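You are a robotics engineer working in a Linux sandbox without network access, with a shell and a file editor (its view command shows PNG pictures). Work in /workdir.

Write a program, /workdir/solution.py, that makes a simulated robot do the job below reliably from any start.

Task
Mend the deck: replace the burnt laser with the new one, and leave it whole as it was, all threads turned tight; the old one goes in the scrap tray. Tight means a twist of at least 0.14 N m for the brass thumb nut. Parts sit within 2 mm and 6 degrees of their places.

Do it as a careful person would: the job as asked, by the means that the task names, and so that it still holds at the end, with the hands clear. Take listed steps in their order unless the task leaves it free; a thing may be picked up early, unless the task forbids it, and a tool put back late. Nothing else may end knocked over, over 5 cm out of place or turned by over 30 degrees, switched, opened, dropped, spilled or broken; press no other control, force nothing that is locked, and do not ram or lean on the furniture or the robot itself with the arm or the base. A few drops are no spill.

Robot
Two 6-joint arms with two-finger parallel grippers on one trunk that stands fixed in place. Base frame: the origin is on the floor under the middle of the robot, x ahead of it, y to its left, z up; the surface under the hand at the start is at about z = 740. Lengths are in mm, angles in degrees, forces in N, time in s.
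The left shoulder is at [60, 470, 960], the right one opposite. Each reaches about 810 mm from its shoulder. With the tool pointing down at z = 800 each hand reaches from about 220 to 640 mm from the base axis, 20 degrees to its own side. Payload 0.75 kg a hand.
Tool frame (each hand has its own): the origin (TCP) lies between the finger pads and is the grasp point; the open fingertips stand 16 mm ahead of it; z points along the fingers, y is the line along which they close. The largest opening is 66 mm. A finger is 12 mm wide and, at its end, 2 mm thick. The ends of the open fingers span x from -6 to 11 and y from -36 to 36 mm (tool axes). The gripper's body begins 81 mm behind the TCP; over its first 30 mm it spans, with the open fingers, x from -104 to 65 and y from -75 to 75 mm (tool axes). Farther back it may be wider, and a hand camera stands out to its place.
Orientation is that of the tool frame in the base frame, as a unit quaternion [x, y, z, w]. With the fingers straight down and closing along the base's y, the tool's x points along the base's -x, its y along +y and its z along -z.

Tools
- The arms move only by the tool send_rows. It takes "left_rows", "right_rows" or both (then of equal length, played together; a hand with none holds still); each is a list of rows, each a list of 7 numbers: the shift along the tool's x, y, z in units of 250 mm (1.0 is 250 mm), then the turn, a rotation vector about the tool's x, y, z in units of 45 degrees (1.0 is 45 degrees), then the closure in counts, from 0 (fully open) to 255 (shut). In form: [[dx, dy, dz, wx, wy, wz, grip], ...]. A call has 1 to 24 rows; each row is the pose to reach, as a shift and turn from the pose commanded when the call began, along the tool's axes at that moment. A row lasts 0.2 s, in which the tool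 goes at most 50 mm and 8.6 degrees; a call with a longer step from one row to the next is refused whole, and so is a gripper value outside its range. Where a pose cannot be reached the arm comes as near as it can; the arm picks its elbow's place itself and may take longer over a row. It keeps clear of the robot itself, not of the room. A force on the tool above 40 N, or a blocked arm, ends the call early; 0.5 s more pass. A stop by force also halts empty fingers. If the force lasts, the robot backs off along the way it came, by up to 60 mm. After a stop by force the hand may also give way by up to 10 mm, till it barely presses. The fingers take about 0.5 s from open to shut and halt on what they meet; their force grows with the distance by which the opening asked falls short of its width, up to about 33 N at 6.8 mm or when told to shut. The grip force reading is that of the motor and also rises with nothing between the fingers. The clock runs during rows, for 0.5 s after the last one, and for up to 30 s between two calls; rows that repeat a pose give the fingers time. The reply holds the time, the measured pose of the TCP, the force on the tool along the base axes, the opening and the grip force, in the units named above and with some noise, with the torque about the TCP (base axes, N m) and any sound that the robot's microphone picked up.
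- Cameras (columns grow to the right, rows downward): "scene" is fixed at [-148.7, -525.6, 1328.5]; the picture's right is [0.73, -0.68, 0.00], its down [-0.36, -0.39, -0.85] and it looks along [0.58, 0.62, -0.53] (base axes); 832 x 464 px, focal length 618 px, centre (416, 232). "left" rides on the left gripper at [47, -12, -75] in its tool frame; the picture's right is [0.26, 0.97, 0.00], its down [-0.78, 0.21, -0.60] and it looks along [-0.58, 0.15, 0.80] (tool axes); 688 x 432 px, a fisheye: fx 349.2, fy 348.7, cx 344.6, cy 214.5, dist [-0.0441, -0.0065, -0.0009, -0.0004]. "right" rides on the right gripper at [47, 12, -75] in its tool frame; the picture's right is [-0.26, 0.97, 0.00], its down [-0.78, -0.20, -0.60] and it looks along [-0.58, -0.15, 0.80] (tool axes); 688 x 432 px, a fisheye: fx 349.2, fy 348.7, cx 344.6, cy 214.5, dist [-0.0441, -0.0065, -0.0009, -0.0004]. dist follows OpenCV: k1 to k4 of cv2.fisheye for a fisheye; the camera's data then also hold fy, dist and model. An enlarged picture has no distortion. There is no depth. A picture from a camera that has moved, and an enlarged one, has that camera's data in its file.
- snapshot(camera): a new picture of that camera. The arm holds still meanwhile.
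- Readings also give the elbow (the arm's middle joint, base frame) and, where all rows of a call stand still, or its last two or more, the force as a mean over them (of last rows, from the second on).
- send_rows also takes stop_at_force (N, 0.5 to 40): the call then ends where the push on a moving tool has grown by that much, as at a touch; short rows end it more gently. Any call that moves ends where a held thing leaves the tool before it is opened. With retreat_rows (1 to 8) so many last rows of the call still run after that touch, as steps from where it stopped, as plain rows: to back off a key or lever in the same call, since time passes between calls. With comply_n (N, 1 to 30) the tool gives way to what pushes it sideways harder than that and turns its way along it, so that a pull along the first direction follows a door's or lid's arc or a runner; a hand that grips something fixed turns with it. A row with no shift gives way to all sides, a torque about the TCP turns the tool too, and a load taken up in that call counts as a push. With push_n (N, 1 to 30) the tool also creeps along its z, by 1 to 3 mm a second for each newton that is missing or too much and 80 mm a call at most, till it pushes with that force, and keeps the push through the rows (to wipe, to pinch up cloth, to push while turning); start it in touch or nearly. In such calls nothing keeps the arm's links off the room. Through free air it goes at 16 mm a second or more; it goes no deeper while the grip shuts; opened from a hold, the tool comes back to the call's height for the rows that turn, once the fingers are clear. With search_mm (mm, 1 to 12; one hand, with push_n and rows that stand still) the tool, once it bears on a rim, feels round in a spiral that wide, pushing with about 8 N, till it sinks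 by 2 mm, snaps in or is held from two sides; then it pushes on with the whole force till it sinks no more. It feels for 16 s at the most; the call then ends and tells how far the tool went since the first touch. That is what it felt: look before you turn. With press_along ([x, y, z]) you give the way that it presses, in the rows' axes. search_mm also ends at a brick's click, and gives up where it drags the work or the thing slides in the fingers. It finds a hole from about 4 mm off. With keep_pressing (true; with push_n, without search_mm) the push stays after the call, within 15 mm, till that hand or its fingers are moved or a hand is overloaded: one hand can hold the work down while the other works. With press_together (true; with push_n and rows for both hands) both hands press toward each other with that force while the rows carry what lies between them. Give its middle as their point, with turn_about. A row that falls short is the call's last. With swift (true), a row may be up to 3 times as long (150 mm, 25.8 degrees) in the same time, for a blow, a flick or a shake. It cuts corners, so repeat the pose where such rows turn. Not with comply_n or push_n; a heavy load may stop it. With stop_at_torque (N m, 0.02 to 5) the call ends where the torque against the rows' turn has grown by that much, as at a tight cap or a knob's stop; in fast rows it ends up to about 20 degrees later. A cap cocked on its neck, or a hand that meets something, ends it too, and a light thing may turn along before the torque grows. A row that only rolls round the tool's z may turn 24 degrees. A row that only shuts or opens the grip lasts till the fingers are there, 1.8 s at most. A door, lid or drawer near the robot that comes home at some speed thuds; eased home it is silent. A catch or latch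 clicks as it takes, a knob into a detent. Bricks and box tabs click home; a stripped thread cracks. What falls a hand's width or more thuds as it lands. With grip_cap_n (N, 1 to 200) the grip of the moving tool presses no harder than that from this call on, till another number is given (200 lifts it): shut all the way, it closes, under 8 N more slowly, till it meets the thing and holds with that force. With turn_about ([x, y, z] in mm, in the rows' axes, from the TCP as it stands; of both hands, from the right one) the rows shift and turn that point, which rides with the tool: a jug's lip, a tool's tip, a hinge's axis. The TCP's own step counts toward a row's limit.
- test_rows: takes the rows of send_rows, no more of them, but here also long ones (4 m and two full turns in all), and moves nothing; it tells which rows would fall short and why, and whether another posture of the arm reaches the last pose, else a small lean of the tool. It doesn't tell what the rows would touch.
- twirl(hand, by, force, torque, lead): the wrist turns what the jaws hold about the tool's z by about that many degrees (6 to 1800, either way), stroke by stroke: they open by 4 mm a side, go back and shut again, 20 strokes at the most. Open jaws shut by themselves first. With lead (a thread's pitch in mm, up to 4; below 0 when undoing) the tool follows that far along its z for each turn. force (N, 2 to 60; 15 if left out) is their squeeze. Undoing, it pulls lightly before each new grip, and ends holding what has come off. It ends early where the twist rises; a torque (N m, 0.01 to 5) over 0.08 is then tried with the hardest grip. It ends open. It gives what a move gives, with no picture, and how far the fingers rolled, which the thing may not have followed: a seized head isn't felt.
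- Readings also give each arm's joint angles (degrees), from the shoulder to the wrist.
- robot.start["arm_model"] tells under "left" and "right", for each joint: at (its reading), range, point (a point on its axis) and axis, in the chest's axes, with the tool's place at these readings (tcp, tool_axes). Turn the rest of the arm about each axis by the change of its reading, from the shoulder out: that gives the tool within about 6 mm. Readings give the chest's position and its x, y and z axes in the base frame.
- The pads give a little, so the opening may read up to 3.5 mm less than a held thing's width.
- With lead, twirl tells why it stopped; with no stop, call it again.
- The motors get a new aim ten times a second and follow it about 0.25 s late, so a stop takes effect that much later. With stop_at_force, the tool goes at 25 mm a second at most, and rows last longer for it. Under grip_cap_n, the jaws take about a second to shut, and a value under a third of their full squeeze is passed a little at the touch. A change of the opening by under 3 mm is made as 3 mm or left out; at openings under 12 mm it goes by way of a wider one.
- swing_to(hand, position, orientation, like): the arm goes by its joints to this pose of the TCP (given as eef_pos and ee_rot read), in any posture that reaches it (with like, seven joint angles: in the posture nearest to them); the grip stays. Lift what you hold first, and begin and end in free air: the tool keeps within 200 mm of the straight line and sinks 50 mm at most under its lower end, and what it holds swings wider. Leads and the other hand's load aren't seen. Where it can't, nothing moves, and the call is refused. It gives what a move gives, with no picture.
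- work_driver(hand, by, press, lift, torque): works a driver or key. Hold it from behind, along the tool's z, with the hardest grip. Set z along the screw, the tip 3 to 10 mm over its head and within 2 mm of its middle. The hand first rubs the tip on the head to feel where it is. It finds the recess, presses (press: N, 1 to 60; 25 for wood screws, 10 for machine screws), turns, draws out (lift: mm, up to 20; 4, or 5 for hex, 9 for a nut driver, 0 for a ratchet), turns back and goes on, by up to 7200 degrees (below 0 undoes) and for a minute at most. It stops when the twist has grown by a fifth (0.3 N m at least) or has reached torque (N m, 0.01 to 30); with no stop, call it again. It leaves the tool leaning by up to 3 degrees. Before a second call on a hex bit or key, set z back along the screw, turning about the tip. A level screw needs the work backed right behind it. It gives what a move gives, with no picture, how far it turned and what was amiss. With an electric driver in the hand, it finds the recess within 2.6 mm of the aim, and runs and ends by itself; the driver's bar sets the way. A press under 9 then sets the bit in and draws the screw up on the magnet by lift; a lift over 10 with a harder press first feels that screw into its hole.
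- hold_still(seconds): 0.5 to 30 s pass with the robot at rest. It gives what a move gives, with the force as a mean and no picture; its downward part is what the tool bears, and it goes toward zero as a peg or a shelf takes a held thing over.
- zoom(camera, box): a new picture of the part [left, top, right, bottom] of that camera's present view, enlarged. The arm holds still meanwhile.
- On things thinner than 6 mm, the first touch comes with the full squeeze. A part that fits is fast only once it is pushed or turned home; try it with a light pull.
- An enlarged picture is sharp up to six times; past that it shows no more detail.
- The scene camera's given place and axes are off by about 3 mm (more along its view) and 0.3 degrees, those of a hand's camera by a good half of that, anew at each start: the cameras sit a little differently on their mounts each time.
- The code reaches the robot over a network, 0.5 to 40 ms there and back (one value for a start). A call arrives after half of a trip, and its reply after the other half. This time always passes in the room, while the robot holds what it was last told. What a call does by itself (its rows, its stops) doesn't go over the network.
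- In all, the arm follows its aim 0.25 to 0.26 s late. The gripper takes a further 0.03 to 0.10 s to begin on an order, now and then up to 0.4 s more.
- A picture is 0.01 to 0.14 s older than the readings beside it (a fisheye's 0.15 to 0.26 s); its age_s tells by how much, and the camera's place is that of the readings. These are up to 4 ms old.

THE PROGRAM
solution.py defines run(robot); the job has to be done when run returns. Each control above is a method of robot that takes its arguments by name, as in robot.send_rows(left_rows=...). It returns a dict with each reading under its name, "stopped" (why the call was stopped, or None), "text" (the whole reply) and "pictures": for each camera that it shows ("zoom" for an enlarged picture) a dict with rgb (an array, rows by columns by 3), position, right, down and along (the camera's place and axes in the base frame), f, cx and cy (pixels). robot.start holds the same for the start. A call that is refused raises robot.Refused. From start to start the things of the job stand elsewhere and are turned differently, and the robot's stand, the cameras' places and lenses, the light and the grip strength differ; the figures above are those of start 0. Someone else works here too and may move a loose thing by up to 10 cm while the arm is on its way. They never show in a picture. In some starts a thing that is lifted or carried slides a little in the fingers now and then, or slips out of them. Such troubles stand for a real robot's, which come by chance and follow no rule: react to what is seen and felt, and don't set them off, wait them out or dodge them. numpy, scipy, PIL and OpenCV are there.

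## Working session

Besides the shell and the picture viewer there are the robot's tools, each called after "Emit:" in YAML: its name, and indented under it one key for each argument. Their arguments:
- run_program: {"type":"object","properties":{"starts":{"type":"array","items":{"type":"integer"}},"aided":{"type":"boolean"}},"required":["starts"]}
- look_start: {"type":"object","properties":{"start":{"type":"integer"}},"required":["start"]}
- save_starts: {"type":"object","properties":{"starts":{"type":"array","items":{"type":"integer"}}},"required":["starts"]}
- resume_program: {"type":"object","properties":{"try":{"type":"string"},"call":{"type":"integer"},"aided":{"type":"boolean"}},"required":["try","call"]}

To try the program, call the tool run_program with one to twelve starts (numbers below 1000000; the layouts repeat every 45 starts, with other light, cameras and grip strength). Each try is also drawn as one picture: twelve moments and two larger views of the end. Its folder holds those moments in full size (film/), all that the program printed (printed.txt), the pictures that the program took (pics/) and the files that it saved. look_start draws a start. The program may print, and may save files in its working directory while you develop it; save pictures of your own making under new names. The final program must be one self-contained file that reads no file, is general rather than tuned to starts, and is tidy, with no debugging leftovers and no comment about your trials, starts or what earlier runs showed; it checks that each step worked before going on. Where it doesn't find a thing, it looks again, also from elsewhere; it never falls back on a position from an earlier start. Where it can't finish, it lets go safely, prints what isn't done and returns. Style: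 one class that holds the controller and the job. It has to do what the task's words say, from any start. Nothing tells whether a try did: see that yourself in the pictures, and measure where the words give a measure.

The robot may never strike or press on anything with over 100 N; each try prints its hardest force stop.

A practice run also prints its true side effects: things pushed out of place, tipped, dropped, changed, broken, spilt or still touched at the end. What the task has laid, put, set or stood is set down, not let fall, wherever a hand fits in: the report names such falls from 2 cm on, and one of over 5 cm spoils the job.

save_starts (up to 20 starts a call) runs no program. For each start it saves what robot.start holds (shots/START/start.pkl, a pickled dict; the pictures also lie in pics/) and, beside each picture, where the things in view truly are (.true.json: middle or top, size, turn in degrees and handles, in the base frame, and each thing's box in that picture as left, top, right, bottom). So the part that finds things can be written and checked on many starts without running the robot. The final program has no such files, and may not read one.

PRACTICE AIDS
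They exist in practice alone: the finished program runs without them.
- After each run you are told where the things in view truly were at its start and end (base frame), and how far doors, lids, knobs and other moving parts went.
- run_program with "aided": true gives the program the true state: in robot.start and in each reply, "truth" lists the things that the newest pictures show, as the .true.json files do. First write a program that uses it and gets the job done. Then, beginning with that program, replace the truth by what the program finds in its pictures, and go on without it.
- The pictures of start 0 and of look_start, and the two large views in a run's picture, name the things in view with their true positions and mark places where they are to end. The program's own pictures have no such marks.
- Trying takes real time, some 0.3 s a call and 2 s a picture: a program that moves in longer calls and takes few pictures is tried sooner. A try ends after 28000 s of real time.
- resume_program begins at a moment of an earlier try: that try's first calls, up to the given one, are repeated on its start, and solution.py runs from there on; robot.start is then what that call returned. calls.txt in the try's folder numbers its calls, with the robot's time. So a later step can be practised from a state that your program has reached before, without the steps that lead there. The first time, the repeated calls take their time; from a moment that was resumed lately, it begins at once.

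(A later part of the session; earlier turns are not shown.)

```bash
cd /workdir && sed -n 520,1050p dev/job.py
```

```text
        self.offset = {hand: SAG.copy() for hand in HANDS}
        self.bias = np.array([SAG, SAG])
        self.doubt = np.diag(np.r_[6, 6, .5, [1.5, 1.5, 2, 3, 3, 2.5] * 2] ** 2)
        self.sighted, self.parked = set(), set()
        self.held = {hand: None for hand in HANDS}
        self.hold = {hand: None for hand in HANDS}
        self.deck, self.home, self.lost_deck = None, None, False
        self.bare = np.zeros(CELLS.shape[:2], np.uint8)
        self.blue, self.leaflet = None, None
        self.nuts = [nut("right nut", -70), nut("left nut", 70)]
        self.bridge, self.clip, self.tray = bridge(), clip(), tray()
        self.burnt, self.new = laser("burnt laser", RED), laser("new laser", GREEN)
        self.new.seated = False
        self.random, self.setbacks = np.random.default_rng(0), 0
        self.things = [*self.nuts, self.bridge, self.clip, self.burnt, self.new, self.tray]

    # ---- kinematics

    @staticmethod
    def camera_mount(hand):
        side = SIDE[hand]
        axes = [[.2577 * side, .9662, 0], [-.7755, .2068 * side, -.5965], [-.5768, .1526 * side, .8025]]
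        return frame((47.1, -12.5 * side, -75.9), Rotation.from_matrix(np.transpose(axes)).as_matrix())

    def forward(self, hand, q):
        rotation = yaw(q[0])
        point = self.shoulder[hand] + rotation @ pitch(q[1]) @ [60, 0, 300]
        rotation = rotation @ pitch(q[1] + q[2])
        point = point + 300 * rotation[:, 2]
        rotation = rotation @ yaw(q[3]) @ pitch(q[4]) @ yaw(q[5])
        return frame(point + 199.7 * rotation[:, 2], rotation)

    def wrist(self, hand, pose):
        return pose[:3, 3] - 199.7 * pose[:3, 2] - self.shoulder[hand]

    def inverse(self, hand, pose):
        upper, fore, crank = np.hypot(300, 60), 300.0, np.arctan2(60, 300)
        x, y, z = self.wrist(hand, pose)
        bend = np.arccos(np.clip((x * x + y * y + z * z - upper ** 2 - fore ** 2) / (2 * upper * fore), -1, 1))
        lift = np.arctan2(np.hypot(x, y), z) - np.arctan2(fore * np.sin(bend), upper + fore * np.cos(bend))
        q = np.degrees([np.arctan2(y, x), lift - crank, bend + crank])
        rest = (yaw(q[0]) @ pitch(q[1] + q[2])).T @ pose[:3, :3]
        return np.r_[q, np.degrees([np.arctan2(rest[1, 2], rest[0, 2]), np.arccos(rest[2, 2]),
                                    np.arctan2(rest[2, 1], -rest[2, 0])])]

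    def reading(self, hand):
        return frame(self.state[hand + "_eef_pos"], Rotation.from_quat(self.state[hand + "_ee_rot"]).as_matrix())

    def joints(self, hand):
        return self.inverse(hand, self.reading(hand))

    def tool(self, hand):
        """Where the tool truly is."""
        return self.forward(hand, self.joints(hand) + self.offset[hand])

    def width(self, hand):
        return self.state[hand + "_gripper_width"]

    def play(self, hand, q):
        """How far each joint rests from its aim after turning up (first row) and down (second row)."""
        play = self.slack[hand].copy()
        play[:, 1] += (norm(self.wrist(hand, self.forward(hand, q))[:2]) - 500) * np.array([.0015, .0042])
        return play

    def jacobian(self, hand, q, point):
        pose = self.forward(hand, q)
        moved = [self.forward(hand, q + nudge) for nudge in np.eye(6) * .01]
        return np.transpose([np.r_[apply(m, point) - apply(pose, point), rotvec(m[:3, :3] @ pose[:3, :3].T)]
                             for m in moved]) / .01

    def miss(self, hand, goal, point=(0, 0, 10)):
        tool = self.tool(hand)
        return np.r_[apply(goal, point) - apply(tool, point), rotvec(goal[:3, :3] @ tool[:3, :3].T)]

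    def radius(self, hand, points):
        return norm(points[..., :2] - self.shoulder[hand][:2], axis=-1)

    def nearest(self, pose):
        return min(HANDS, key=lambda hand: self.radius(hand, pose[:3, 3]))

    def leaflet_gap(self, points):
        """How far these points keep from the leaflet, which leans back from behind the mat."""
        return np.min(self.leaflet + .5 * (points[:, 2] - MAT) - points[:, 0])

    def feasible(self, hand, pose):
        q = self.inverse(hand, pose)
        return (norm(self.wrist(hand, pose)) < REACH and self.leaflet_gap(apply(pose, HOUSING)) > 3
                and 15 < q[4] < 120 and abs(q[5]) < ROLL - 3)

    def leaned(self, hand, pose, easy=REACH):
        """The pose tipped as far as the reach and the leaflet ask, best about the line of closing; and a cost."""
        x, y = (pose[:2, 3] - self.shoulder[hand][:2]) / self.radius(hand, pose[:3, 3])
        choices = [(None, np.inf)]
        for weight, axis in ((1, pose[:3, 1]), (3, (y, -x, 0))):
            for lean in range(-24, 25, 2):
                tipped = frame(apply(pose, (0, 0, 10)), turn(axis, lean) @ pose[:3, :3]) @ frame((0, 0, -10 - abs(lean) / 12))
                if self.feasible(hand, tipped):
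                    choices.append((tipped, weight * abs(lean) + .7 * max(norm(self.wrist(hand, tipped)) - easy, 0)))
        return min(choices, key=lambda choice: choice[1])

    # ---- motion

    def call(self, name, **arguments):
        self.state = getattr(self.robot, name)(**arguments)
        self.rested = name == "hold_still"
        if self.state["stopped"]:
            self.aim = dict.fromkeys(HANDS)
        for hand, thing in self.held.items():
            if thing is not None and self.width(hand) < 2 * min(thing.half) - 6:
                self.misplace(thing)
                raise RuntimeError(f"the {thing.name} slipped from the {hand} hand")
        if self.state["stopped"] and "stop_at_torque" not in arguments:
            raise RuntimeError(self.state["stopped"])

    def rest(self):
        if not self.rested:
            self.call("hold_still", seconds=.5)

    def aimed(self, hand):
        """The joints' present aim; where a stop has left it unknown, it is set anew to where the arm is."""
        if self.aim[hand] is None:
            q = self.joints(hand)
            q -= self.play(hand, q).mean(0)
            q[2] = max(q[2], 17)
            pose = self.forward(hand, q)
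            self.call("swing_to", hand=hand, position=pose[:3, 3].tolist(), like=self.state[hand + "_joint angles"],
                      orientation=Rotation.from_matrix(pose[:3, :3]).as_quat().tolist())
            self.aim[hand] = q
        return self.aim[hand]

    def rows(self, hand, steps, aim, opening=None, **options):
        """Plays steps of shift and turn that lead to this aim, then sets the jaws."""
        rows = [[*np.divide(step[:3], 250), *np.divide(step[3:], 45), self.grip[hand]] for step in steps]
        if opening is not None:
            self.grip[hand] = 255 * float(np.clip(1 - opening / 66, 0, 1))
            rows.append((rows[-1][:6] if rows else [0] * 6) + [self.grip[hand]])
        self.aim[hand] = None
        self.parked.discard(hand)
        self.call("send_rows", **{hand + "_rows": np.array(rows).tolist()}, **options)
        if "out of reach" in self.state["text"]:
            self.call("send_rows", **{hand + "_rows": [[0, 0, -.04, 0, 0, 0, self.grip[hand]]]})
            raise RuntimeError(f"the {hand} arm fell short of its goal")
        if not self.state["stopped"]:
            self.aim[hand] = aim

    def between(self, hand, first, last):
        """Aims that lead from first to last by steps short enough for a row."""
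        for count in range(int(abs(last - first).max() / 20) + 1, 200):
            aims = np.linspace(first, last, count + 1)
            poses = [self.forward(hand, q) for q in aims]
            steps = [inv(a) @ b for a, b in zip(poses, poses[1:])]
            if all(norm(step[:3, 3]) < 44 and norm(rotvec(step[:3, :3])) < 8 for step in steps):
                break
        return list(aims[1:])

    def send(self, hand, aims, opening=None):
        """Takes the joints through these aims."""
        path = [self.aimed(hand)]
        for q in aims:
            path += self.between(hand, path[-1], np.r_[q[:2], max(q[2], 15), q[3:]])
        for first in range(1, len(path), 23):
            origin, batch = inv(self.forward(hand, path[first - 1])), path[first:first + 23]
            steps = [origin @ self.forward(hand, q) for q in batch]
            self.rows(hand, [np.r_[step[:3, 3], rotvec(step[:3, :3])] for step in steps], batch[-1],
                      opening if first + 23 >= len(path) else None)

    def roll(self, hand, angle, pace=23.9, **options):
        """Turns the last wrist joint alone to this angle."""
        aim = self.aimed(hand)
        change = angle - aim[5]
        count = min(int(abs(change) / pace) + 1, 24)
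        steps = [(0, 0, 0, 0, 0, change * k / count) for k in range(1, count + 1)]
        self.rows(hand, steps, np.r_[aim[:5], angle], **options)

    def lead(self, hand, wanted, change, least):
        """The aim that brings each joint to its wanted angle despite its friction."""
        low, high = self.play(hand, wanted)
        idle = np.clip(wanted - self.aimed(hand), low + .3 * (high - low), high - .3 * (high - low))
        return wanted - np.where(change > least, low, np.where(change < -least, high, idle))

    def glide(self, hand, goal, step=25.0, ease=False):
        """Moves in a straight line; ease takes the strain off the shoulder at the end, lest it creep on."""
        self.aimed(hand)
        first, last = self.joints(hand), self.inverse(hand, goal) - self.offset[hand]
        last[5] = np.clip(last[5], -ROLL - 3, ROLL + 3)
        start, end = (self.forward(hand, np.r_[q[:5], 0]) for q in (first, last))
        count = int(max(norm(end[:3, 3] - start[:3, 3]) / step, norm((last - first)[3:]) / 7.5)) + 1
        aims, before = [], first
        for share in np.arange(1, count + 1) / count:
            q = self.inverse(hand, blend(start, end, share))
            q[5] = first[5] + share * (last[5] - first[5])
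            aims.append(self.lead(hand, q, q - before, .15 / count))
            before = q
        if ease:
            aims += [aims[-1], np.r_[aims[-1][0], last[1] - self.play(hand, last)[:, 1].mean(), aims[-1][2:]]]
        self.send(hand, aims)

    def settle(self, hand, goal, across, height, angle, point=(0, 0, 10), tries=8):
        """Corrects the pose to these tolerances, sparing the joints that move in jerks, and learns their play."""
        scale = 1 / np.array([across, across, height, angle, angle, angle])
        extra = np.zeros(6)
        for _ in range(tries):
            miss = self.miss(hand, goal, point) * scale
            if max(norm(miss[:2]), abs(miss[2]), norm(miss[3:])) <= 1:
                break
            q = self.joints(hand)
            slope = self.jacobian(hand, q + self.offset[hand], point) * scale[:, None]
            choices = []
            for pattern in range(16):
                free = np.array([1, 1] + [pattern >> k & 1 for k in range(4)], bool)
                change, used = np.zeros(6), slope[:, free]
                change[free] = np.linalg.solve(used.T @ used + .02 * np.eye(free.sum()), used.T @ miss)
                jerks = np.where(free, np.maximum(.38 - np.abs(change), .12), 0) * [0, 0, 1, 1, 1, 1]
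                choices.append((norm(miss - slope @ change) ** 2 + norm(slope * jerks) ** 2, change))
            change = min(choices, key=lambda choice: choice[0])[1]
            moving = np.abs(change) > [.02, .04, .01, .01, .01, .01]
            way = np.sign(change) * moving
            extra = np.where(extra * way > 0, extra, 0)
            aim = self.lead(hand, q + change * moving, way, .5) + extra - way * [0, .12, 0, 0, 0, 0]
            self.send(hand, [aim])
            moved = self.joints(hand) - q
            stuck = moving & (moved * way < .4 * np.abs(change))
            extra = np.where(stuck, extra + way * [.06, .2, .12, .12, .12, .1], 0)
            for j in np.flatnonzero(moving & ~stuck & (np.abs(moved) > .08)):
                edge = int(way[j] < 0), j
                self.slack[hand][edge] += (.4 if j < 2 else .15) * (q[j] + moved[j] - aim[j] - self.play(hand, q)[edge])
        self.trace("settle", _, self.miss(hand, goal, point))

    def jaws(self, hand, opening, press=None):
        """Sets the jaws with the arm at ease, or with the shoulder aimed press degrees lower than it can hold."""
        q = self.joints(hand)
        aim = self.lead(hand, q, np.zeros(6), 1)
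        if press is not None:
            aim[1] = q[1] - self.play(hand, q)[0, 1] + press
        self.send(hand, [aim], opening)

    def rise(self, hand, height=CARRY):
        tool = self.tool(hand)
        if tool[2, 3] < MAT + height - 8:
            self.glide(hand, over(tool, height), 15)

    def park(self, hand):
        if hand not in self.parked:
            self.rise(hand)
            self.glide(hand, frame((330, 400 * SIDE[hand], MAT + 240), DOWN), 40)
            self.parked.add(hand)

    def travel(self, hand, goal, height=CARRY):
        """Takes the hand over the goal, clear of the other hand, of the leaflet and of all that lies on the mat."""
        self.park(HANDS[1 - HANDS.index(hand)])
        if self.leaflet is not None:
            ends = np.array([over(pose, height)[:3, 3] for pose in (goal, self.tool(hand))])
            height += min(max(0, -2 * self.leaflet_gap(ends + [135, 0, 81])), 70)
        self.rise(hand, min(height, CARRY + 70))
        self.glide(hand, over(goal, height), 35)

    def vantage(self, hand, pose, height):
        """A pose within reach from which the hand's camera looks down on a place."""
        away = pose[:2, 3] - self.shoulder[hand][:2]
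        limit = np.sqrt((REACH - 25) ** 2 - (height - 12) ** 2)
        spot = self.shoulder[hand][:2] + away * min(1, limit / norm(away))
        return frame((*spot, MAT + height), yaw(np.degrees(np.arctan2(away[1], away[0]))) @ DOWN)

    # ---- seeing

    def zoom(self, hand, points=None, margin=10):
        """An enlarged picture of these points of the base frame, or the widest one; the fingers are masked."""
        self.rest()
        tool, low, high = self.tool(hand), np.array([100, 0]), np.array([590, 432])
        if points is not None:
            lens, local = self.robot.start["pictures"][hand], apply(inv(tool @ self.mount[hand]), points)
            radius = np.maximum(norm(local[:, :2], axis=1), 1e-6)
            angle = np.minimum(np.arctan2(radius, local[:, 2]), .85)
            angle = angle * (1 + sum(k * angle ** (2 * i + 2) for i, k in enumerate(lens["dist"])))
            pixels = local[:, :2] * (angle / radius)[:, None] * [lens["f"], lens["fy"]] + [lens["cx"], lens["cy"]]
            low = np.clip(pixels.min(0) - margin, low, high - 90)
            high = np.clip(pixels.max(0) + margin, low + 80, high)
        reply = self.robot.zoom(camera=hand, box=[int(v) for v in (*low, *high)])
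        view = prepare(reply["pictures"]["zoom"], tool @ self.mount[hand])
        finger = np.array([(9.5, -.7, 15.5), (-2.3, -.7, 15.5), (9.5, 3, 15.5), (20, -.7, -40), (-22, -.7, -40),
                           (20, 28, -40), (-22, 28, -40), (22, -.7, -68), (-22, -.7, -68), (22, 34, -68)])
        finger[:, 1] += self.width(hand) / 2
        return dict(without(view, [apply(tool, finger * [1, side, 1]) for side in (-1, 1)]), whole=view["hidden"])

    def calibrate(self, hand):
        """Finds where the camera sits from the fingertips in its picture."""
        if self.mount_score[hand] < .72:
            self.rest()
            tool, edges = self.tool(hand), finger_edges(self.width(hand))
            view = self.zoom(hand, apply(tool, edges[:, :3]), 14)
            pose, score = fit(dict(view, hidden=view["whole"]), edges, tool, 25, (4, 4, 4, .01, .01, .01))
            self.trace("calibrate", hand, score, (inv(pose) @ view["pose"] - self.mount[hand])[:3, 3])
            if score > max(self.mount_score[hand], .55):
                self.mount[hand], self.mount_score[hand] = inv(pose) @ view["pose"], score

    def holder(self, thing):
        return next((hand for hand in HANDS if self.held[hand] is thing), None)

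    def seat(self, thing):
        return self.deck @ frame(thing.seat)

    def place(self, thing):
        hand = self.holder(thing)
        if hand is not None:
            return self.tool(hand) @ self.hold[hand]
        return self.seat(thing) if thing.seated else thing.pose

    def hulls(self, things, margin=1):
        return [apply(self.place(thing), corners(np.add(thing.half, margin), thing.top))
                for thing in things if self.place(thing) is not None]

    def learn(self, hand, seen):
        """Shares a sighting (the tool in the deck's frame) between the deck's place and the joints' offsets."""
        def changed(step):
            """Step: the deck's shift and turn, the change of both arms' bias, and this arm's passing offsets."""
            deck = frame((*step[:2], 0)) @ self.deck @ frame(rotation=yaw(step[2]))
            return deck, (self.bias + step[3:15].reshape(2, 6))[HANDS.index(hand)] + step[15:]

        def error(step):
            deck, offset = changed(step)
            gap = inv(deck @ seen) @ self.forward(hand, q + offset)
            return np.r_[gap[:3, 3], rotvec(gap[:3, :3])]

        q, implied = self.joints(hand), self.tool(hand) @ inv(seen)
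        moved = inv(self.deck) @ implied
        if hand in self.sighted and (norm(moved[:2, 3]) > 14 or abs(heading(moved)) > 4):
            self.relocate(implied)
        doubt = block_diag(self.doubt + np.diag(np.r_[.4, .4, .15, np.full(12, .02)] ** 2),
                           np.diag(np.square([.1, .25, .45, .35, .35, .35])))
        step = np.zeros(21)
        for _ in range(3):
            rest = error(step)
            slope = np.transpose([error(step + nudge) - rest for nudge in np.eye(21) * .01]) / .01
            gain = doubt @ slope.T @ inv(slope @ doubt @ slope.T)
            step = gain @ (slope @ step - rest)
        self.doubt = (doubt - gain @ slope @ doubt)[:15, :15]
        self.deck, self.offset[hand] = changed(step)
        self.bias += step[3:15].reshape(2, 6)
        self.sighted.add(hand)

    def relocate(self, pose, doubt=(4, 4, 1.5)):
        self.deck = flat(pose)
        self.doubt[:3], self.doubt[:, :3] = 0, 0
        self.doubt[:3, :3] = np.diag(np.square(doubt))

    def see_deck(self, hand):
        """Fits the deck in a picture and learns from it where the hand truly is."""
        self.rest()
        looks = [(8, 3, 4, (5, 5, 5, 1, 1, 2), .45)] * (hand in self.sighted) + [(115, 30, 5, (10, 10, 10, 4, 4, 4), .5)]
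        for reach, swing, step, doubt, least in looks:
            view = self.zoom(hand, apply(self.deck, corners(DECK_HALF, 22, 22)), 8 + reach / 2)
            view = without(view, self.hulls([thing for thing in self.things if thing is self.held[hand]
                                             or thing is self.bridge and thing.seated]))
            guesses = search(view, OUTLINE, self.deck, grid(reach, step), spins(OUTLINE, swing, step), step) + [self.deck]
            pose, score = best_fit(view, DECK, guesses, step + 3, doubt)
            self.trace("deck", hand, reach, score, (inv(self.deck) @ pose)[:3, 3], rotvec((inv(self.deck) @ pose)[:3, :3]))
            if score > least:
                self.learn(hand, inv(pose) @ self.tool(hand))
                return
        self.lost_deck = True
        raise RuntimeError("the deck is not where it was")

    def see(self, hand, thing, reach=8, swing=8, guess=None):
        """Looks for a thing near where it should be; gives its pose or None."""
        self.rest()
        guess = self.place(thing) if guess is None else guess
        view = self.zoom(hand, apply(guess, corners(np.add(thing.half, reach), thing.top)), 8)
        if thing is self.held[hand]:
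            view["hidden"] = view["whole"]
        elif self.held[hand] is not None:
            view = without(view, self.hulls([self.held[hand]]))
        if tilt(guess) < 20:
            turns = spins(thing.rough, swing * (not thing.round), thing.step)
            guesses = search(view, thing.rough, guess, grid(reach, thing.step), turns, thing.step)
            pose, score = best_fit(view, thing.edges, guesses + [guess], thing.step, thing.doubt)
        else:
            view, turns = tinted(view, thing), [frame(rotation=guess[:3, :3])]
            guesses = search(view, thing.body, frame(guess[:3, 3]), grid(reach, 1.5), turns, 1.5)
            pose, score = best_fit(view, thing.body, guesses, 1.5, (1.5, 1.5, 1.5, 1.5, 1.5, 1.5))
        self.trace("see", thing.name, score, (inv(guess) @ pose)[:3, 3] if score else 0, rotvec((inv(guess) @ pose)[:3, :3]) if score else 0)
        if score < (.25 if tilt(guess) >= 20 else .33 if thing.round else .45):
            return None
        thing.pose = pose
        if thing is self.held[hand]:
            self.hold[hand] = inv(self.tool(hand)) @ pose
        return pose

    def overview(self, hand):
        """A wide picture, with the known things masked; notes where the mat is bare."""
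        view = without(self.zoom(hand), self.hulls(self.things, 3) + [apply(self.deck, corners(np.add(DECK_HALF, 3), 32))])
        warm, shows = warmth(view, CELLS)
        shows &= norm(CELLS - view["pose"][:3, 3], axis=2) < 2.2 * (view["pose"][2, 3] - MAT)
        if shows.sum() > 1000:
            self.blue = min(np.percentile(warm[shows], 8) + .15, -.12)
            self.bare[shows] = warm[shows] < self.blue
        return view

    def scan(self, view, thing):
        """Searches a wide picture for a thing that lies anywhere on the mat."""
        mat = np.zeros_like(self.bare)
        cover(mat, CELLS[cv2.erode(self.bare, np.ones((5, 5))) > 0], 1)
        shifts = grid((258, 480), thing.step)
        points = apply(BENCH, shifts)
        warm, shows = warmth(view, points + [0, 0, thing.top])
        on_mat = sample(cv2.dilate(mat, np.ones((7, 7))), (points[..., 1::-1] - CELLS[0, 0, 1::-1]) / CELL) > 0
        shifts = shifts[shows & on_mat & (warm > self.blue)]
        if len(shifts) == 0:
            return None
        guesses = search(view, thing.rough, BENCH, shifts, spins(thing.rough, 180, thing.step), thing.step, 8)
        pose, score = best_fit(view, thing.edges, guesses, thing.step, thing.doubt)
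        self.trace("scan", thing.name, len(shifts), score, pose[:3, 3] if score else 0, heading(pose) if score else 0)
        return pose if score > .5 else None

    def find_deck(self):
        """Finds the deck with the scene camera or, failing that, with the hands' cameras."""
        def views():
            if self.deck is None:
                yield prepare(self.robot.start["pictures"]["scene"]), (6, 6, .01, .01, .01, 4), (6, 6, .5)
            for hand in HANDS:
                self.park(hand)
            yield prepare(self.robot.snapshot(camera="scene")["pictures"]["scene"]), (6, 6, .01, .01, .01, 4), (6, 6, .5)
            for hand in HANDS:
                for x, y in ((350, 120), (380, 10)):
                    self.travel(hand, frame((x, y * SIDE[hand], 0), yaw(-50 * SIDE[hand]) @ DOWN), 210)
                    yield self.zoom(hand), (10, 10, 10, 4, 4, 4), (15, 15, 3)

        for view, doubt, spread in views():
            guesses = search(view, OUTLINE, BENCH, grid((200, 260), 6), spins(OUTLINE, 45, 6), 6)
            pose, score = best_fit(view, CHASSIS, guesses, 8, doubt)
            self.trace("find deck", score, pose[:3, 3], heading(pose))
            if score > .47:
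                self.relocate(pose, spread)
                self.lost_deck = False
                return
        raise RuntimeError("the deck is not to be seen")

    def lookouts(self):
        """Poses from which, taken together, the hands see all of the mat."""
        for x, y, side in ((-20, 280, 90), (-60, 120, 90), (-110, 200, 0), (20, 170, 180)):
            for hand in HANDS:
                pose = frame(self.deck[:3, 3] + [x, y * SIDE[hand], 0])
                yield hand, frame(self.vantage(hand, pose, 200)[:3, 3], yaw(-side * SIDE[hand]) @ DOWN)

    def gaze(self, hand, point, height, swing=0):
        """Takes the open hand to where its camera sees a point, from the shoulder's side or swung round from it."""
        rotation = yaw(self.inverse(hand, frame(point, DOWN))[0] + swing)
        self.grip[hand] = 0.0
        spot = self.vantage(hand, frame(point - 55 * rotation[:, 0]), height)[:3, 3]
        self.travel(hand, frame(spot, rotation @ DOWN), height)

    def rounds(self, near):
        """Takes the hands to one lookout after another, beginning at a given place; names the hand each time."""
        for swing in (0, -90, 90) * (near is not None):
            hand = self.nearest(frame(near))
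            self.gaze(hand, near, 200, swing)
            yield hand
        for hand, pose in self.lookouts():
            self.grip[hand] = 0.0
            self.travel(hand, pose, 200)
            yield hand

    def find(self, thing):
        """Looks for a thing that stands upright somewhere on the mat."""
        for hand in self.rounds(thing.near):
            thing.pose = self.scan(self.overview(hand), thing)
            if thing.pose is not None:
                return
        raise RuntimeError(f"the {thing.name} is not to be seen")

    def sifted(self, view, thing):
        """The view without what could be mistaken for a part: its twin and the other parts on the mat."""
        others = [other for other in self.things if other.half == thing.half or not (other.seated or other is self.tray)]
        return without(view, self.hulls(others))

    def leads(self, thing):
        """Places where a part that has gone astray may lie."""
        tried = []
        for hand in self.rounds(thing.near):
            view = tinted(self.sifted(self.zoom(hand), thing), thing)
            points = apply(BENCH, grid((258, 480), 3.5) + 20 * UP)
            warm, shows = warmth(view, points)
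            shows &= (warm > (.2 if thing.hues else -.2)) & (points[..., 0] < self.leaflet + 5)
            shows &= norm((points - thing.near)[..., :2], axis=2) < (400 if thing.round else 140)
            for point in suspects(view, thing, points[shows]):
                if len(tried) < 8 and all(norm(point - other) > 20 for other in tried):
                    tried.append(point)
                    yield point

    def examine(self, thing, point):
        """Looks at a place from three sides; gives the pose of a part that lies there, in any way, or None."""
        hand, views = self.nearest(frame(point)), []
        for swing in (-75, 75, 0):
            self.gaze(hand, point, 115, swing)
            view = self.zoom(hand, point + corners([max(thing.half) + 34] * 2, 12, -12), 4)
            views.append(tinted(self.sifted(view, thing), thing))
        pose, score = recognise(views, thing, point, self.random)
        self.trace("examine", thing.name, point, score, middle(thing, pose), tilt(pose))
        return pose if score > .45 else None

    def retrace(self, thing):
        """Finds a part that has fallen, rolled or been moved, and how it lies."""
        for point in chain([(*thing.near[:2], MAT + 15)], self.leads(thing)):
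            thing.pose = self.examine(thing, np.array(point))
            if thing.pose is not None:
                return
        raise RuntimeError(f"the {thing.name} is not to be seen")

    def misplace(self, thing):
        """Notes that a thing is no longer known to be where it was."""
        thing.near = middle(thing, self.place(thing))
        self.held = {hand: None if other is thing else other for hand, other in self.held.items()}
        thing.pose, thing.seated = None, False

    # ---- handling

    def grasp(self, thing, flip=0):
        """The tool's pose in the frame of a part that it grips."""
        along, y, z = thing.grip
        return frame((0, y, z), yaw(thing.side + flip) @ DOWN) @ frame((-along, 0, 0))

    def landing(self, thing, hold):
        """How best to set a part down from a hold, as nearly upright as the hand can lean.

        Gives the cost and, in the part's frame, the directions that point down as it touches and as it then lies.
        """
        choices = []
        for turns, face in [(0, -UP), (2, UP)] + [(1, side) for side in sideways(thing) if abs(side[:2]) @ thing.half < 20]:
            x, y, z = hold[:3, :3] @ face
            lean = np.clip(np.degrees(np.arctan2(x, z)), -32, 43)
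            roll = np.clip(np.degrees(np.arctan2(-y, np.hypot(x, z))), -20, 20)
            down = hold[:3, :3].T @ pitch(lean) @ turn((1, 0, 0), roll) @ UP
```

```bash
cd /workdir && sed -n 1050,1546p dev/job.py
```

```text
            down = hold[:3, :3].T @ pitch(lean) @ turn((1, 0, 0), roll) @ UP
            cost = 100 * turns * (thing is not self.burnt) + 3.5 * angle_between(down, face) + .3 * np.hypot(lean, roll)
            choices.append((cost, down, face))
        return min(choices, key=lambda choice: choice[0])

    def obstacles(self, thing):
        """The blocks that make up all but this thing: the inverses of their poses and their half sizes."""
        owners = [(self.place(other), other.blocks) for other in self.things if other is not thing]
        blocks = [(inv(pose @ frame((x, y, top / 2))), (*half, top / 2))
                  for pose, blocks in owners + [(self.deck, DECK_BLOCKS)] if pose is not None for x, y, *half, top in blocks]
        return tuple(map(np.array, zip(*blocks)))

    def crowding(self, thing, place, pose, obstacles):
        """What it costs that a hand round a part comes near other things, the part's level or the robot's stand."""
        width, (inverses, halves) = breadth(thing, inv(place) @ pose), obstacles
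        points = apply(pose, np.vstack([fingers(width), fingers(width + 11), HOUSING]))
        local = points @ inverses[:, :3, :3].transpose(0, 2, 1) + inverses[:, None, :3, 3]
        gap = (np.abs(local) - halves[:, None]).max(2).min()
        level = points[:, 2].min() - apply(place, thing.body[:, :3])[:, 2].min()
        return 8 * max(3 - gap, 1.5 - level, 0) + .5 * max(250 - apply(pose, -100 * UP)[0], 0)

    def best_grasp(self, hand, thing, place):
        """The cost and the tool's pose of the least awkward way for a hand to take a part that lies there."""
        choices, obstacles = [], self.obstacles(thing)
        for flip in (0, 180):
            pose, cost = self.leaned(hand, place @ self.grasp(thing, flip), EASY if thing is self.burnt else REACH)
            choices += [(cost + flip / 90, pose)] * (pose is not None)
        if not thing.seated:
            choices += [(30 + cost + .4 * tilt(pose @ frame(rotation=DOWN)), pose)
                        for cost, pose in makeshifts(thing, place) if self.feasible(hand, pose)]
            crowded = [(self.crowding(thing, place, pose, obstacles), cost, pose) for cost, pose in choices]
            choices = [(2 * crowding + cost + self.landing(thing, inv(pose) @ place)[0]
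                        + self.random.uniform(0, 10 * self.setbacks), pose) for crowding, cost, pose in crowded if crowding < 60]
        return min(choices, key=lambda choice: choice[0], default=(np.inf, None))

    def choose_grasp(self, thing, wanted):
        """The hand and the grasp with which to take a part; the wanted hand's usual grasp if it can be had."""
        choices, place = [], self.place(thing)
        for hand in HANDS:
            cost, pose = self.best_grasp(hand, thing, place)
            if pose is not None and self.held[hand] is None:
                choices.append((cost + (38 if thing is self.burnt else 3) * (hand != wanted), hand, inv(place) @ pose))
        if not choices:
            raise RuntimeError(f"the {thing.name} is out of reach")
        self.trace("grasp", thing.name, [(round(c[0]), c[1], tilt(place @ c[2] @ frame(rotation=DOWN)).round()) for c in choices])
        return min(choices, key=lambda choice: choice[0])[1:]

    def sight(self, hand, thing, reach):
        """Makes sure of a thing's place from where the hand is."""
        if thing.seated:
            self.see_deck(hand)
        elif self.see(hand, thing, reach, 1.5 * reach) is None:
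            self.misplace(thing)
            raise RuntimeError(f"the {thing.name} is not where it was")

    def straddle(self, hand, thing, grasp):
        """Brings the open fingers down round a part."""
        def goal(height=0):
            pose = self.place(thing) @ grasp
            way = np.cross(pose[:3, 1], np.cross(UP, pose[:3, 1]))
            return frame(height * way / way[2]) @ pose

        self.grip[hand] = 255 * max(0, 1 - (breadth(thing, grasp) + 11) / 66)
        self.travel(hand, goal(40))
        self.sight(hand, thing, 14)
        self.glide(hand, goal(apply(self.place(thing), thing.body[:, :3])[:, 2].max() - goal()[2, 3] + 22), 12)
        self.sight(hand, thing, 8)
        self.glide(hand, goal(1), 5, ease=True)
        self.settle(hand, goal(), 1.1, 1.5, 1.3, tries=6)
        if norm(self.miss(hand, goal())[:3]) > 3.5:
            raise RuntimeError(f"the fingers did not get round the {thing.name}")

    def clasp(self, hand, thing, press=None):
        self.jaws(hand, 0, press)
        self.trace("clasp", thing.name, self.width(hand))
        if not -4 < self.width(hand) - breadth(thing, inv(self.place(thing)) @ self.tool(hand)) < 1.5:
            raise RuntimeError(f"the fingers missed the {thing.name}")

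    def lift(self, hand, thing):
        """Lifts the part that the fingers have closed on and sees how it sits in them."""
        self.hold[hand] = inv(self.tool(hand)) @ self.place(thing)
        self.held[hand], thing.seated = thing, False
        self.glide(hand, raised(self.tool(hand), thing.entry + 7), 4)
        self.see(hand, thing)

    def pick(self, thing, wanted):
        if self.place(thing) is None:
            self.retrace(thing)
        hand, grasp = self.choose_grasp(thing, wanted)
        try:
            self.straddle(hand, thing, grasp)
            self.clasp(hand, thing)
        except RuntimeError:
            if thing.pose is not None and not thing.seated:
                self.misplace(thing)
            raise
        self.lift(hand, thing)
        return hand

    def let_go(self, hand, thing):
        """Opens the fingers and draws them up off a part."""
        thing.pose, self.held[hand] = self.place(thing), None
        self.jaws(hand, breadth(thing, inv(self.hold[hand])) + 8)
        self.glide(hand, raised(self.tool(hand), 22), 6)

    def put(self, hand, goal):
        """Sets the held part down with the tool at goal."""
        thing = self.held[hand]
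        self.glide(hand, raised(goal, 10), 15)
        self.glide(hand, raised(goal, -2.5), 4)
        self.trace("put", thing.name, self.miss(hand, goal))
        if self.miss(hand, goal)[2] < -5:
            raise RuntimeError(f"something lies under the {thing.name}")
        self.let_go(hand, thing)
        if tilt(thing.pose) > 8 or self.see(hand, thing) is None:
            self.misplace(thing)
            self.retrace(thing)

    def room(self, ignored=()):
        """For each cell of the mat, how far it is from all that lies there."""
        free = self.bare.copy()
        for hull in self.hulls([thing for thing in self.things if not any(thing is other for other in ignored)], 4):
            cover(free, hull, 0)
        cover(free, apply(self.deck, corners(np.add(DECK_HALF, 5), 0)), 0)
        return cv2.distanceTransform(np.pad(free[1:-1, 1:-1], 1), cv2.DIST_L2, 5) * CELL

    def set_aside(self, hand, taker):
        """Lays the held part on a free spot of the mat from which the taker can pick it up."""
        thing, other, hold = self.held[hand], HANDS[1 - HANDS.index(hand)], self.hold[hand]
        self.rise(hand)
        self.overview(hand)
        room, obstacles, here = self.room([thing]), self.obstacles(thing), self.place(thing)
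        radius = np.maximum(self.radius(hand, CELLS), self.radius(taker, CELLS))
        cost = .04 * norm((CELLS - here[:3, 3])[..., :2], axis=2) + .2 * np.maximum(radius - 550, 0)
        cost += .5 * np.maximum(258 - CELLS[..., 0], 0) + .12 * np.maximum(620 - self.radius(other, CELLS), 0) * (taker == hand)
        usable = (self.radius(hand, CELLS) < REACH - 5) & (radius < REACH + 60) & (CELLS[..., 0] < self.leaflet - 80)
        choices = []
        for angle in range(-150, 181, 30):
            touching, lying = (laid(thing, yaw(angle) @ here[:3, :3], down) for down in self.landing(thing, hold)[1:])
            gap = cv2.erode(room, footprint(thing, lying[:3, :3]))
            merit = np.where(usable & (gap > 4), np.minimum(gap, 20) - cost - .04 * abs(angle), -np.inf).ravel()
            for cell in np.argsort(-merit)[:np.isfinite(merit).sum():13]:
                spot = frame(CELLS.reshape(-1, 3)[cell])
                goal = spot @ touching @ inv(hold)
                if self.feasible(hand, goal) and self.crowding(thing, goal @ hold, goal, obstacles) < 20:
                    choices.append((merit[cell] - min(self.best_grasp(taker, thing, spot @ lying)[0], 300), goal))
                    break
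        if not choices:
            raise RuntimeError(f"there is no room for the {thing.name}")
        merit, goal = max(choices, key=lambda choice: choice[0])
        self.trace("spot", thing.name, (goal @ hold)[:2, 3], heading(goal @ hold), tilt(goal @ hold), tilt(goal @ frame(rotation=DOWN)), merit)
        self.travel(hand, goal)
        self.put(hand, goal)

    def held_square(self, hand):
        thing = self.held[hand]
        error = self.grasp(thing) @ self.hold[hand]
        return norm(error[:3, 3]) < 6 and norm(rotvec(error[:3, :3])[:2 if thing.round else 3]) < 7

    def fetch(self, thing, wanted):
        """Gets a part squarely into the wanted hand, by way of the mat where need be."""
        for _ in range(6):
            hand = self.holder(thing) or self.pick(thing, wanted)
            if hand == wanted and (thing is self.burnt or self.held_square(hand)):
                return
            self.set_aside(hand, wanted)
        raise RuntimeError(f"the {thing.name} does not sit squarely in the fingers")

    def height(self, thing, pose=None):
        """How far a part is above its seat."""
        return (inv(self.seat(thing)) @ (self.place(thing) if pose is None else pose))[2, 3]

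    def insert(self, hand, rest=0.0):
        """Lines the held part up over its seat and lowers it till it lies rest above it."""
        thing = self.held[hand]
        spin = heading(self.grasp(thing) @ self.hold[hand]) if thing.round else 0

        def goal(height):
            return raised(self.seat(thing), height) @ frame(rotation=yaw(spin)) @ inv(self.hold[hand])

        self.travel(hand, goal(0), CARRY + 5)
        self.see(hand, thing)
        self.see_deck(hand)
        self.glide(hand, goal(thing.entry + 6), 6, ease=True)
        lever = self.radius(hand, self.seat(thing)[:3, 3])
        for attempt in range(5):
            self.see_deck(hand)
            if attempt < 2 and self.see(hand, thing) is None:
                raise RuntimeError(f"the {thing.name} is not to be seen in the fingers")
            # The last few millimetres are left to the shoulder alone, which does not jerk.
            hover = self.forward(hand, self.inverse(hand, goal(thing.entry - 1)) - np.eye(6)[1] * np.degrees(4.5 / lever))
            point = self.hold[hand][:3, 3]
            if norm(self.miss(hand, hover, point)[:2]) < .5:
                break
            self.settle(hand, hover, .45, 1.3, .9, point)
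        self.trace("hover", self.miss(hand, hover, point))
        for depth in (1, 3):
            wanted = self.joints(hand) + np.eye(6)[1] * np.degrees((self.height(thing) - thing.entry + depth) / lever)
            self.send(hand, [self.lead(hand, wanted, np.eye(6)[1], .5)] * 2)
        self.trace("arc", self.miss(hand, goal(0), point))
        self.glide(hand, goal(rest - 1.5), 2)
        self.rest()
        self.trace("down", thing.name, self.miss(hand, goal(rest), point))
        if self.height(thing) > (rest + thing.entry) / 2 + .5:
            raise RuntimeError(f"the {thing.name} did not enter its seat")

    def snap_home(self, hand):
        for force in (19, 24, 29):
            self.rows(hand, np.zeros((7, 6)), None, push_n=force)
            self.trace("push", force, self.height(self.clip), self.state["text"][-60:])
            if "snap" in self.state["text"]:
                return

    def check_seated(self, hand, thing):
        self.see_deck(hand)
        pose = self.see(hand, thing)
        if pose is not None:
            error = inv(self.seat(thing)) @ pose
            if norm(error[:2, 3]) < 1.8 and error[2, 3] < 2.5 and norm(rotvec(error[:3, :3])) < 5:
                return
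        self.misplace(thing)
        raise RuntimeError(f"the {thing.name} does not sit in its place")

    # ---- the nuts

    @staticmethod
    def standing(thing):
        """How far a nut on its stud stands over its seat."""
        return max(THREAD - thing.turned, 0) / 450

    def centre_on(self, hand, thing, along=1.0):
        """Centres the open fingers on a nut on its stud; the deck may have slid meanwhile."""
        height = self.standing(thing)
        guess = raised(self.seat(thing), height)
        pose = self.see(hand, thing, 6, guess=guess)
        if pose is None:
            raise RuntimeError(f"the {thing.name} is not between the fingers")
        ray = pose[:3, 3] + [0, 0, thing.top] - (self.tool(hand) @ self.mount[hand])[:3, 3]
        shift = (pose - guess)[:3, 3]
        self.deck = frame(shift - shift[2] * ray / ray[2]) @ self.deck
        angle = heading(inv(self.deck) @ self.tool(hand))
        goal = self.seat(thing) @ frame((0, 0, thing.grip[2] + height + 1), yaw(angle) @ DOWN) @ frame((-along, 0, 0))
        self.settle(hand, goal, 1.2, 1.8, 1.8)

    def wind_back(self, hand, thing, angle):
        """Opens the fingers and rolls the wrist to this angle for a new grip on a nut."""
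        self.jaws(hand, 2 * thing.half[0] + 14)
        self.roll(hand, angle)
        self.centre_on(hand, thing)

    def unscrew(self, thing):
        """Undoes a nut and lifts it off. Near the thread's end it is tried with a lift before each new grip."""
        hand = self.nearest(self.seat(thing))
        self.straddle(hand, thing, raised(self.grasp(thing), self.standing(thing) + 1))
        for _ in range(12):
            self.wind_back(hand, thing, ROLL)
            self.clasp(hand, thing, 0 if thing.turned < 400 else None)
            start = self.aimed(hand)[5]
            self.roll(hand, -ROLL if thing.turned > 200 else -100)
            thing.turned -= (start - self.aimed(hand)[5]) * (self.width(hand) > 18)
            if thing.turned < 70:
                thing.turned, low = 0.0, self.tool(hand)
                hold = inv(low) @ raised(self.seat(thing), self.standing(thing))
                self.glide(hand, raised(low, 15), 4)
                self.see_deck(hand)
                self.trace("nut height", self.height(thing, self.tool(hand) @ hold))
                if self.height(thing, self.tool(hand) @ hold) > 11:
                    self.held[hand], self.hold[hand], thing.seated = thing, hold, False
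                    self.see(hand, thing)
                    return
                self.glide(hand, low, 4)
                self.see_deck(hand)
        raise RuntimeError(f"the {thing.name} does not come off")

    def screw_down(self, hand, thing):
        """Runs a nut that sits on its stud down until the twist rises."""
        for _ in range(11):
            self.clasp(hand, thing, .3 if thing.turned < 800 else None)
            start = self.joints(hand)[5]
            self.roll(hand, ROLL, 23.9 if thing.turned < 1300 else 14.1, stop_at_torque=.08)
            thing.turned += (self.joints(hand)[5] - start) * (self.width(hand) > 18)
            self.trace("stroke", thing.turned, self.width(hand), self.twist(hand), self.tool(hand)[2, 3] - MAT, bool(self.state["stopped"]))
            if self.state["stopped"] and thing.turned > 1500:
                return
            self.wind_back(hand, thing, -ROLL)
        raise RuntimeError(f"the {thing.name} does not take its thread")

    def twist(self, hand):
        return -self.reading(hand)[:3, 2] @ self.state[hand + "_torque"]

    def inch(self, hand):
        """Turns the wrist a little further and gives the twist against it."""
        self.roll(hand, self.aimed(hand)[5] + 2.5)
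        return self.twist(hand)

    def tighten(self, hand, thing):
        """Turns a seated nut on by small steps while the twist is measured, with no load on the fingertips."""
        self.jaws(hand, 2 * thing.half[0] + 14)
        self.roll(hand, self.inverse(hand, self.seat(thing) @ self.grasp(thing))[5] - 30)
        self.see_deck(hand)
        self.centre_on(hand, thing, 2)
        friction = np.clip(np.mean([self.inch(hand) for _ in range(4)]), .01, .05)
        self.clasp(hand, thing)
        twists, reached = [0, 0], 0
        while len(twists) < 30 and reached < TWIST:
            twists.append(self.inch(hand) - friction)
            reached = max(reached, np.mean(twists[-3:]) * (self.width(hand) > 18))
        self.trace("tighten", friction, reached, np.array(twists[2:]), self.width(hand), self.state[hand + "_ft_force"][2])
        self.rows(hand, [], self.aim[hand], 2 * thing.half[0] + 8)
        self.glide(hand, raised(self.tool(hand), 22), 6)
        if reached < TIGHT:
            raise RuntimeError(f"the {thing.name} is not tight yet")

    # ---- the job

    def survey(self):
        self.find_deck()
        for hand in HANDS:
            self.travel(hand, frame((230, 200 * SIDE[hand], 0), DOWN), 210)
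            self.calibrate(hand)
            pose = self.vantage(hand, self.deck, 170)
            self.travel(hand, pose, 170)
            self.calibrate(hand)
            self.see_deck(hand)
            self.travel(hand, next(pose for h, pose in self.lookouts() if h == hand), 200)
            self.calibrate(hand)
            view = self.overview(hand)
            for thing in (self.tray, self.new):
                if thing.pose is None:
                    thing.pose = self.scan(view, thing)
                    view = without(view, self.hulls([thing], 3))
        self.leaflet = CELLS[cv2.erode(self.bare, np.ones((5, 5))) > 0][:, 0].max() + 20
        self.home = self.deck
        self.trace("leaflet", self.leaflet - self.deck[0, 3])
        for thing in (self.tray, self.new):
            if thing.pose is None:
                self.find(thing)

    def shortfall(self, shift):
        """How far from its shoulder the hardest seat lies once the deck is shifted."""
        seats = np.array([self.seat(thing)[:3, 3] + shift for thing in (*self.nuts, self.bridge, self.burnt)])
        return np.min([self.radius(hand, seats) for hand in HANDS], 0).max()

    def drag(self, target):
        """Slides the deck on the mat by its bridge."""
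        def strain(hand, pose):
            return self.radius(hand, pose[:3, 3])

        hand = min(HANDS, key=lambda hand: max(strain(hand, self.deck), strain(hand, target)))
        farthest = max(self.deck, target, key=partial(strain, hand)) @ frame(self.bridge.seat)
        pose = self.leaned(hand, farthest @ frame((0, 12 * SIDE[hand], 0)) @ self.grasp(self.bridge), EASY)[0]
        if pose is None:
            raise RuntimeError("the deck is out of reach")
        self.straddle(hand, self.bridge, inv(farthest) @ pose)
        self.clasp(hand, self.bridge)
        held = inv(self.tool(hand)) @ self.deck
        try:
            self.glide(hand, target @ inv(held), 4, ease=True)
            self.jaws(hand, 2 * self.bridge.half[0] + 10)
        finally:
            self.relocate(self.tool(hand) @ held)
        self.rise(hand)
        self.see_deck(hand)

    def draw_near(self):
        """Slides the deck towards the robot where the arms would work too near their full reach."""
        free = self.bare.copy()
        cover(free, apply(self.deck, corners(np.add(DECK_HALF, 14), 0)), 1)
        for hull in self.hulls([self.new, self.tray], 2):
            cover(free, hull, 0)
        outline = apply(self.deck, corners(np.add(DECK_HALF, 3), 0))

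        def clear(shift):
            swept = np.zeros_like(free)
            cover(swept, np.vstack([outline, outline + shift]), 1)
            return (swept > free).sum() < 6

        if self.shortfall(0) > 568:
            shifts = sorted(grid(130, 5).reshape(-1, 3), key=lambda shift: max(self.shortfall(shift), 550) + .1 * norm(shift))
            shift = next(filter(clear, shifts), np.zeros(3))
            self.trace("shift", shift, self.shortfall(0), self.shortfall(shift))
            if self.shortfall(shift) < self.shortfall(0) - 8:
                self.drag(frame(shift) @ self.deck)
        if self.shortfall(0) > 590:
            raise RuntimeError("the deck is out of reach")

    def put_back(self):
        for tolerance in (12, 20):
            if norm((self.home - self.deck)[:3, 3]) > tolerance or abs(heading(inv(self.home) @ self.deck)) > 6:
                self.drag(self.home)
        if norm((self.home - self.deck)[:3, 3]) > 25:
            raise RuntimeError("the deck is not back in its place")

    def take_off(self, thing):
        hand = self.nearest(self.seat(thing))
        if thing.seated and thing.round:
            self.unscrew(thing)
        self.set_aside(self.holder(thing) or self.pick(thing, hand), hand)

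    def scrap(self):
        def goal():
            hold, spot = self.hold[hand], frame(raised(flat(self.tray.pose), 4)[:3, 3])
            down = self.landing(self.burnt, hold)[1]
            choices = []
            for angle in range(-180, 180, 20):
                place = spot @ laid(self.burnt, yaw(angle) @ self.place(self.burnt)[:3, :3], down)
                pose, cost = self.leaned(hand, place @ inv(hold))
                if pose is not None:
                    choices.append((cost + .05 * abs(self.inverse(hand, pose)[5] - 180 * 0) + self.crowding(self.burnt, place, pose, self.obstacles(self.burnt)), pose))
            if not choices:
                raise RuntimeError("the scrap tray is out of reach")
            return min(choices, key=lambda choice: choice[0])[1]

        if self.tray.pose is None:
            self.find(self.tray)
        hand = self.nearest(self.tray.pose)
        self.fetch(self.burnt, hand)
        self.travel(hand, goal())
        self.sight(hand, self.tray, 20)
        self.travel(hand, goal())
        self.put(hand, goal())
        if np.any(np.abs(middle(self.burnt, inv(self.tray.pose) @ self.burnt.pose)[:2]) > np.subtract(self.tray.half, 10)):
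            raise RuntimeError("the burnt laser is not in the scrap tray")

    def install(self, thing):
        hand = self.nearest(self.seat(thing))
        if not thing.seated:
            self.fetch(thing, hand)
            self.insert(hand)
            if thing is self.clip:
                self.snap_home(hand)
            self.let_go(hand, thing)
            thing.seated = True
        self.check_seated(hand, thing)

    def fasten(self, thing):
        hand = self.nearest(self.seat(thing))
        if thing.seated:
            self.straddle(hand, thing, raised(self.grasp(thing), self.standing(thing) + 1))
        else:
            self.fetch(thing, hand)
            self.insert(hand, 5)
            self.held[hand], thing.seated, thing.turned = None, True, 0.0
        self.screw_down(hand, thing)
        self.tighten(hand, thing)

    def recover(self):
        """Frees the hands from the work after a step has gone wrong."""
        for hand in HANDS:
            if hand not in self.parked:
                if self.held[hand] is None and self.grip[hand] > 250:
                    self.jaws(hand, self.width(hand) + 10)
                self.rise(hand)
        if self.lost_deck:
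            self.find_deck()

    def attempt(self, step, tries=6):
        for count in range(tries):
            try:
                self.setbacks = count
                if count:
                    self.recover()
                step()
                return True
            except (RuntimeError, self.robot.Refused) as trouble:
                print(f"{self.state['time']:.0f} s: {trouble}")
        return False

    def empty_hands(self):
        for hand in HANDS:
            if self.held[hand] is not None:
                self.set_aside(hand, hand)

    def withdraw(self):
        for hand in HANDS:
            self.park(hand)

    def steps(self):
        covers = [*self.nuts, self.bridge, self.clip]
        return [("find the deck and the parts", self.survey), ("draw the deck within reach", self.draw_near),
                *[(f"take off the {thing.name}", partial(self.take_off, thing)) for thing in covers],
                ("put the burnt laser in the scrap tray", self.scrap),
                *[(f"fit the {thing.name}", partial(self.install, thing)) for thing in (self.new, self.clip, self.bridge)],
                *[(f"fasten the {thing.name}", partial(self.fasten, thing)) for thing in self.nuts],
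                ("push the deck back", self.put_back)]

    def work(self):
        steps = self.steps()
        while steps and self.attempt(steps[0][1]):
            steps.pop(0)
        self.attempt(self.empty_hands, 3)
        self.attempt(self.withdraw, 3)
        print("Not done: " + "; ".join(name for name, _ in steps) if steps else "The deck is mended.")


def run(robot):
    Repair(robot).work()
```

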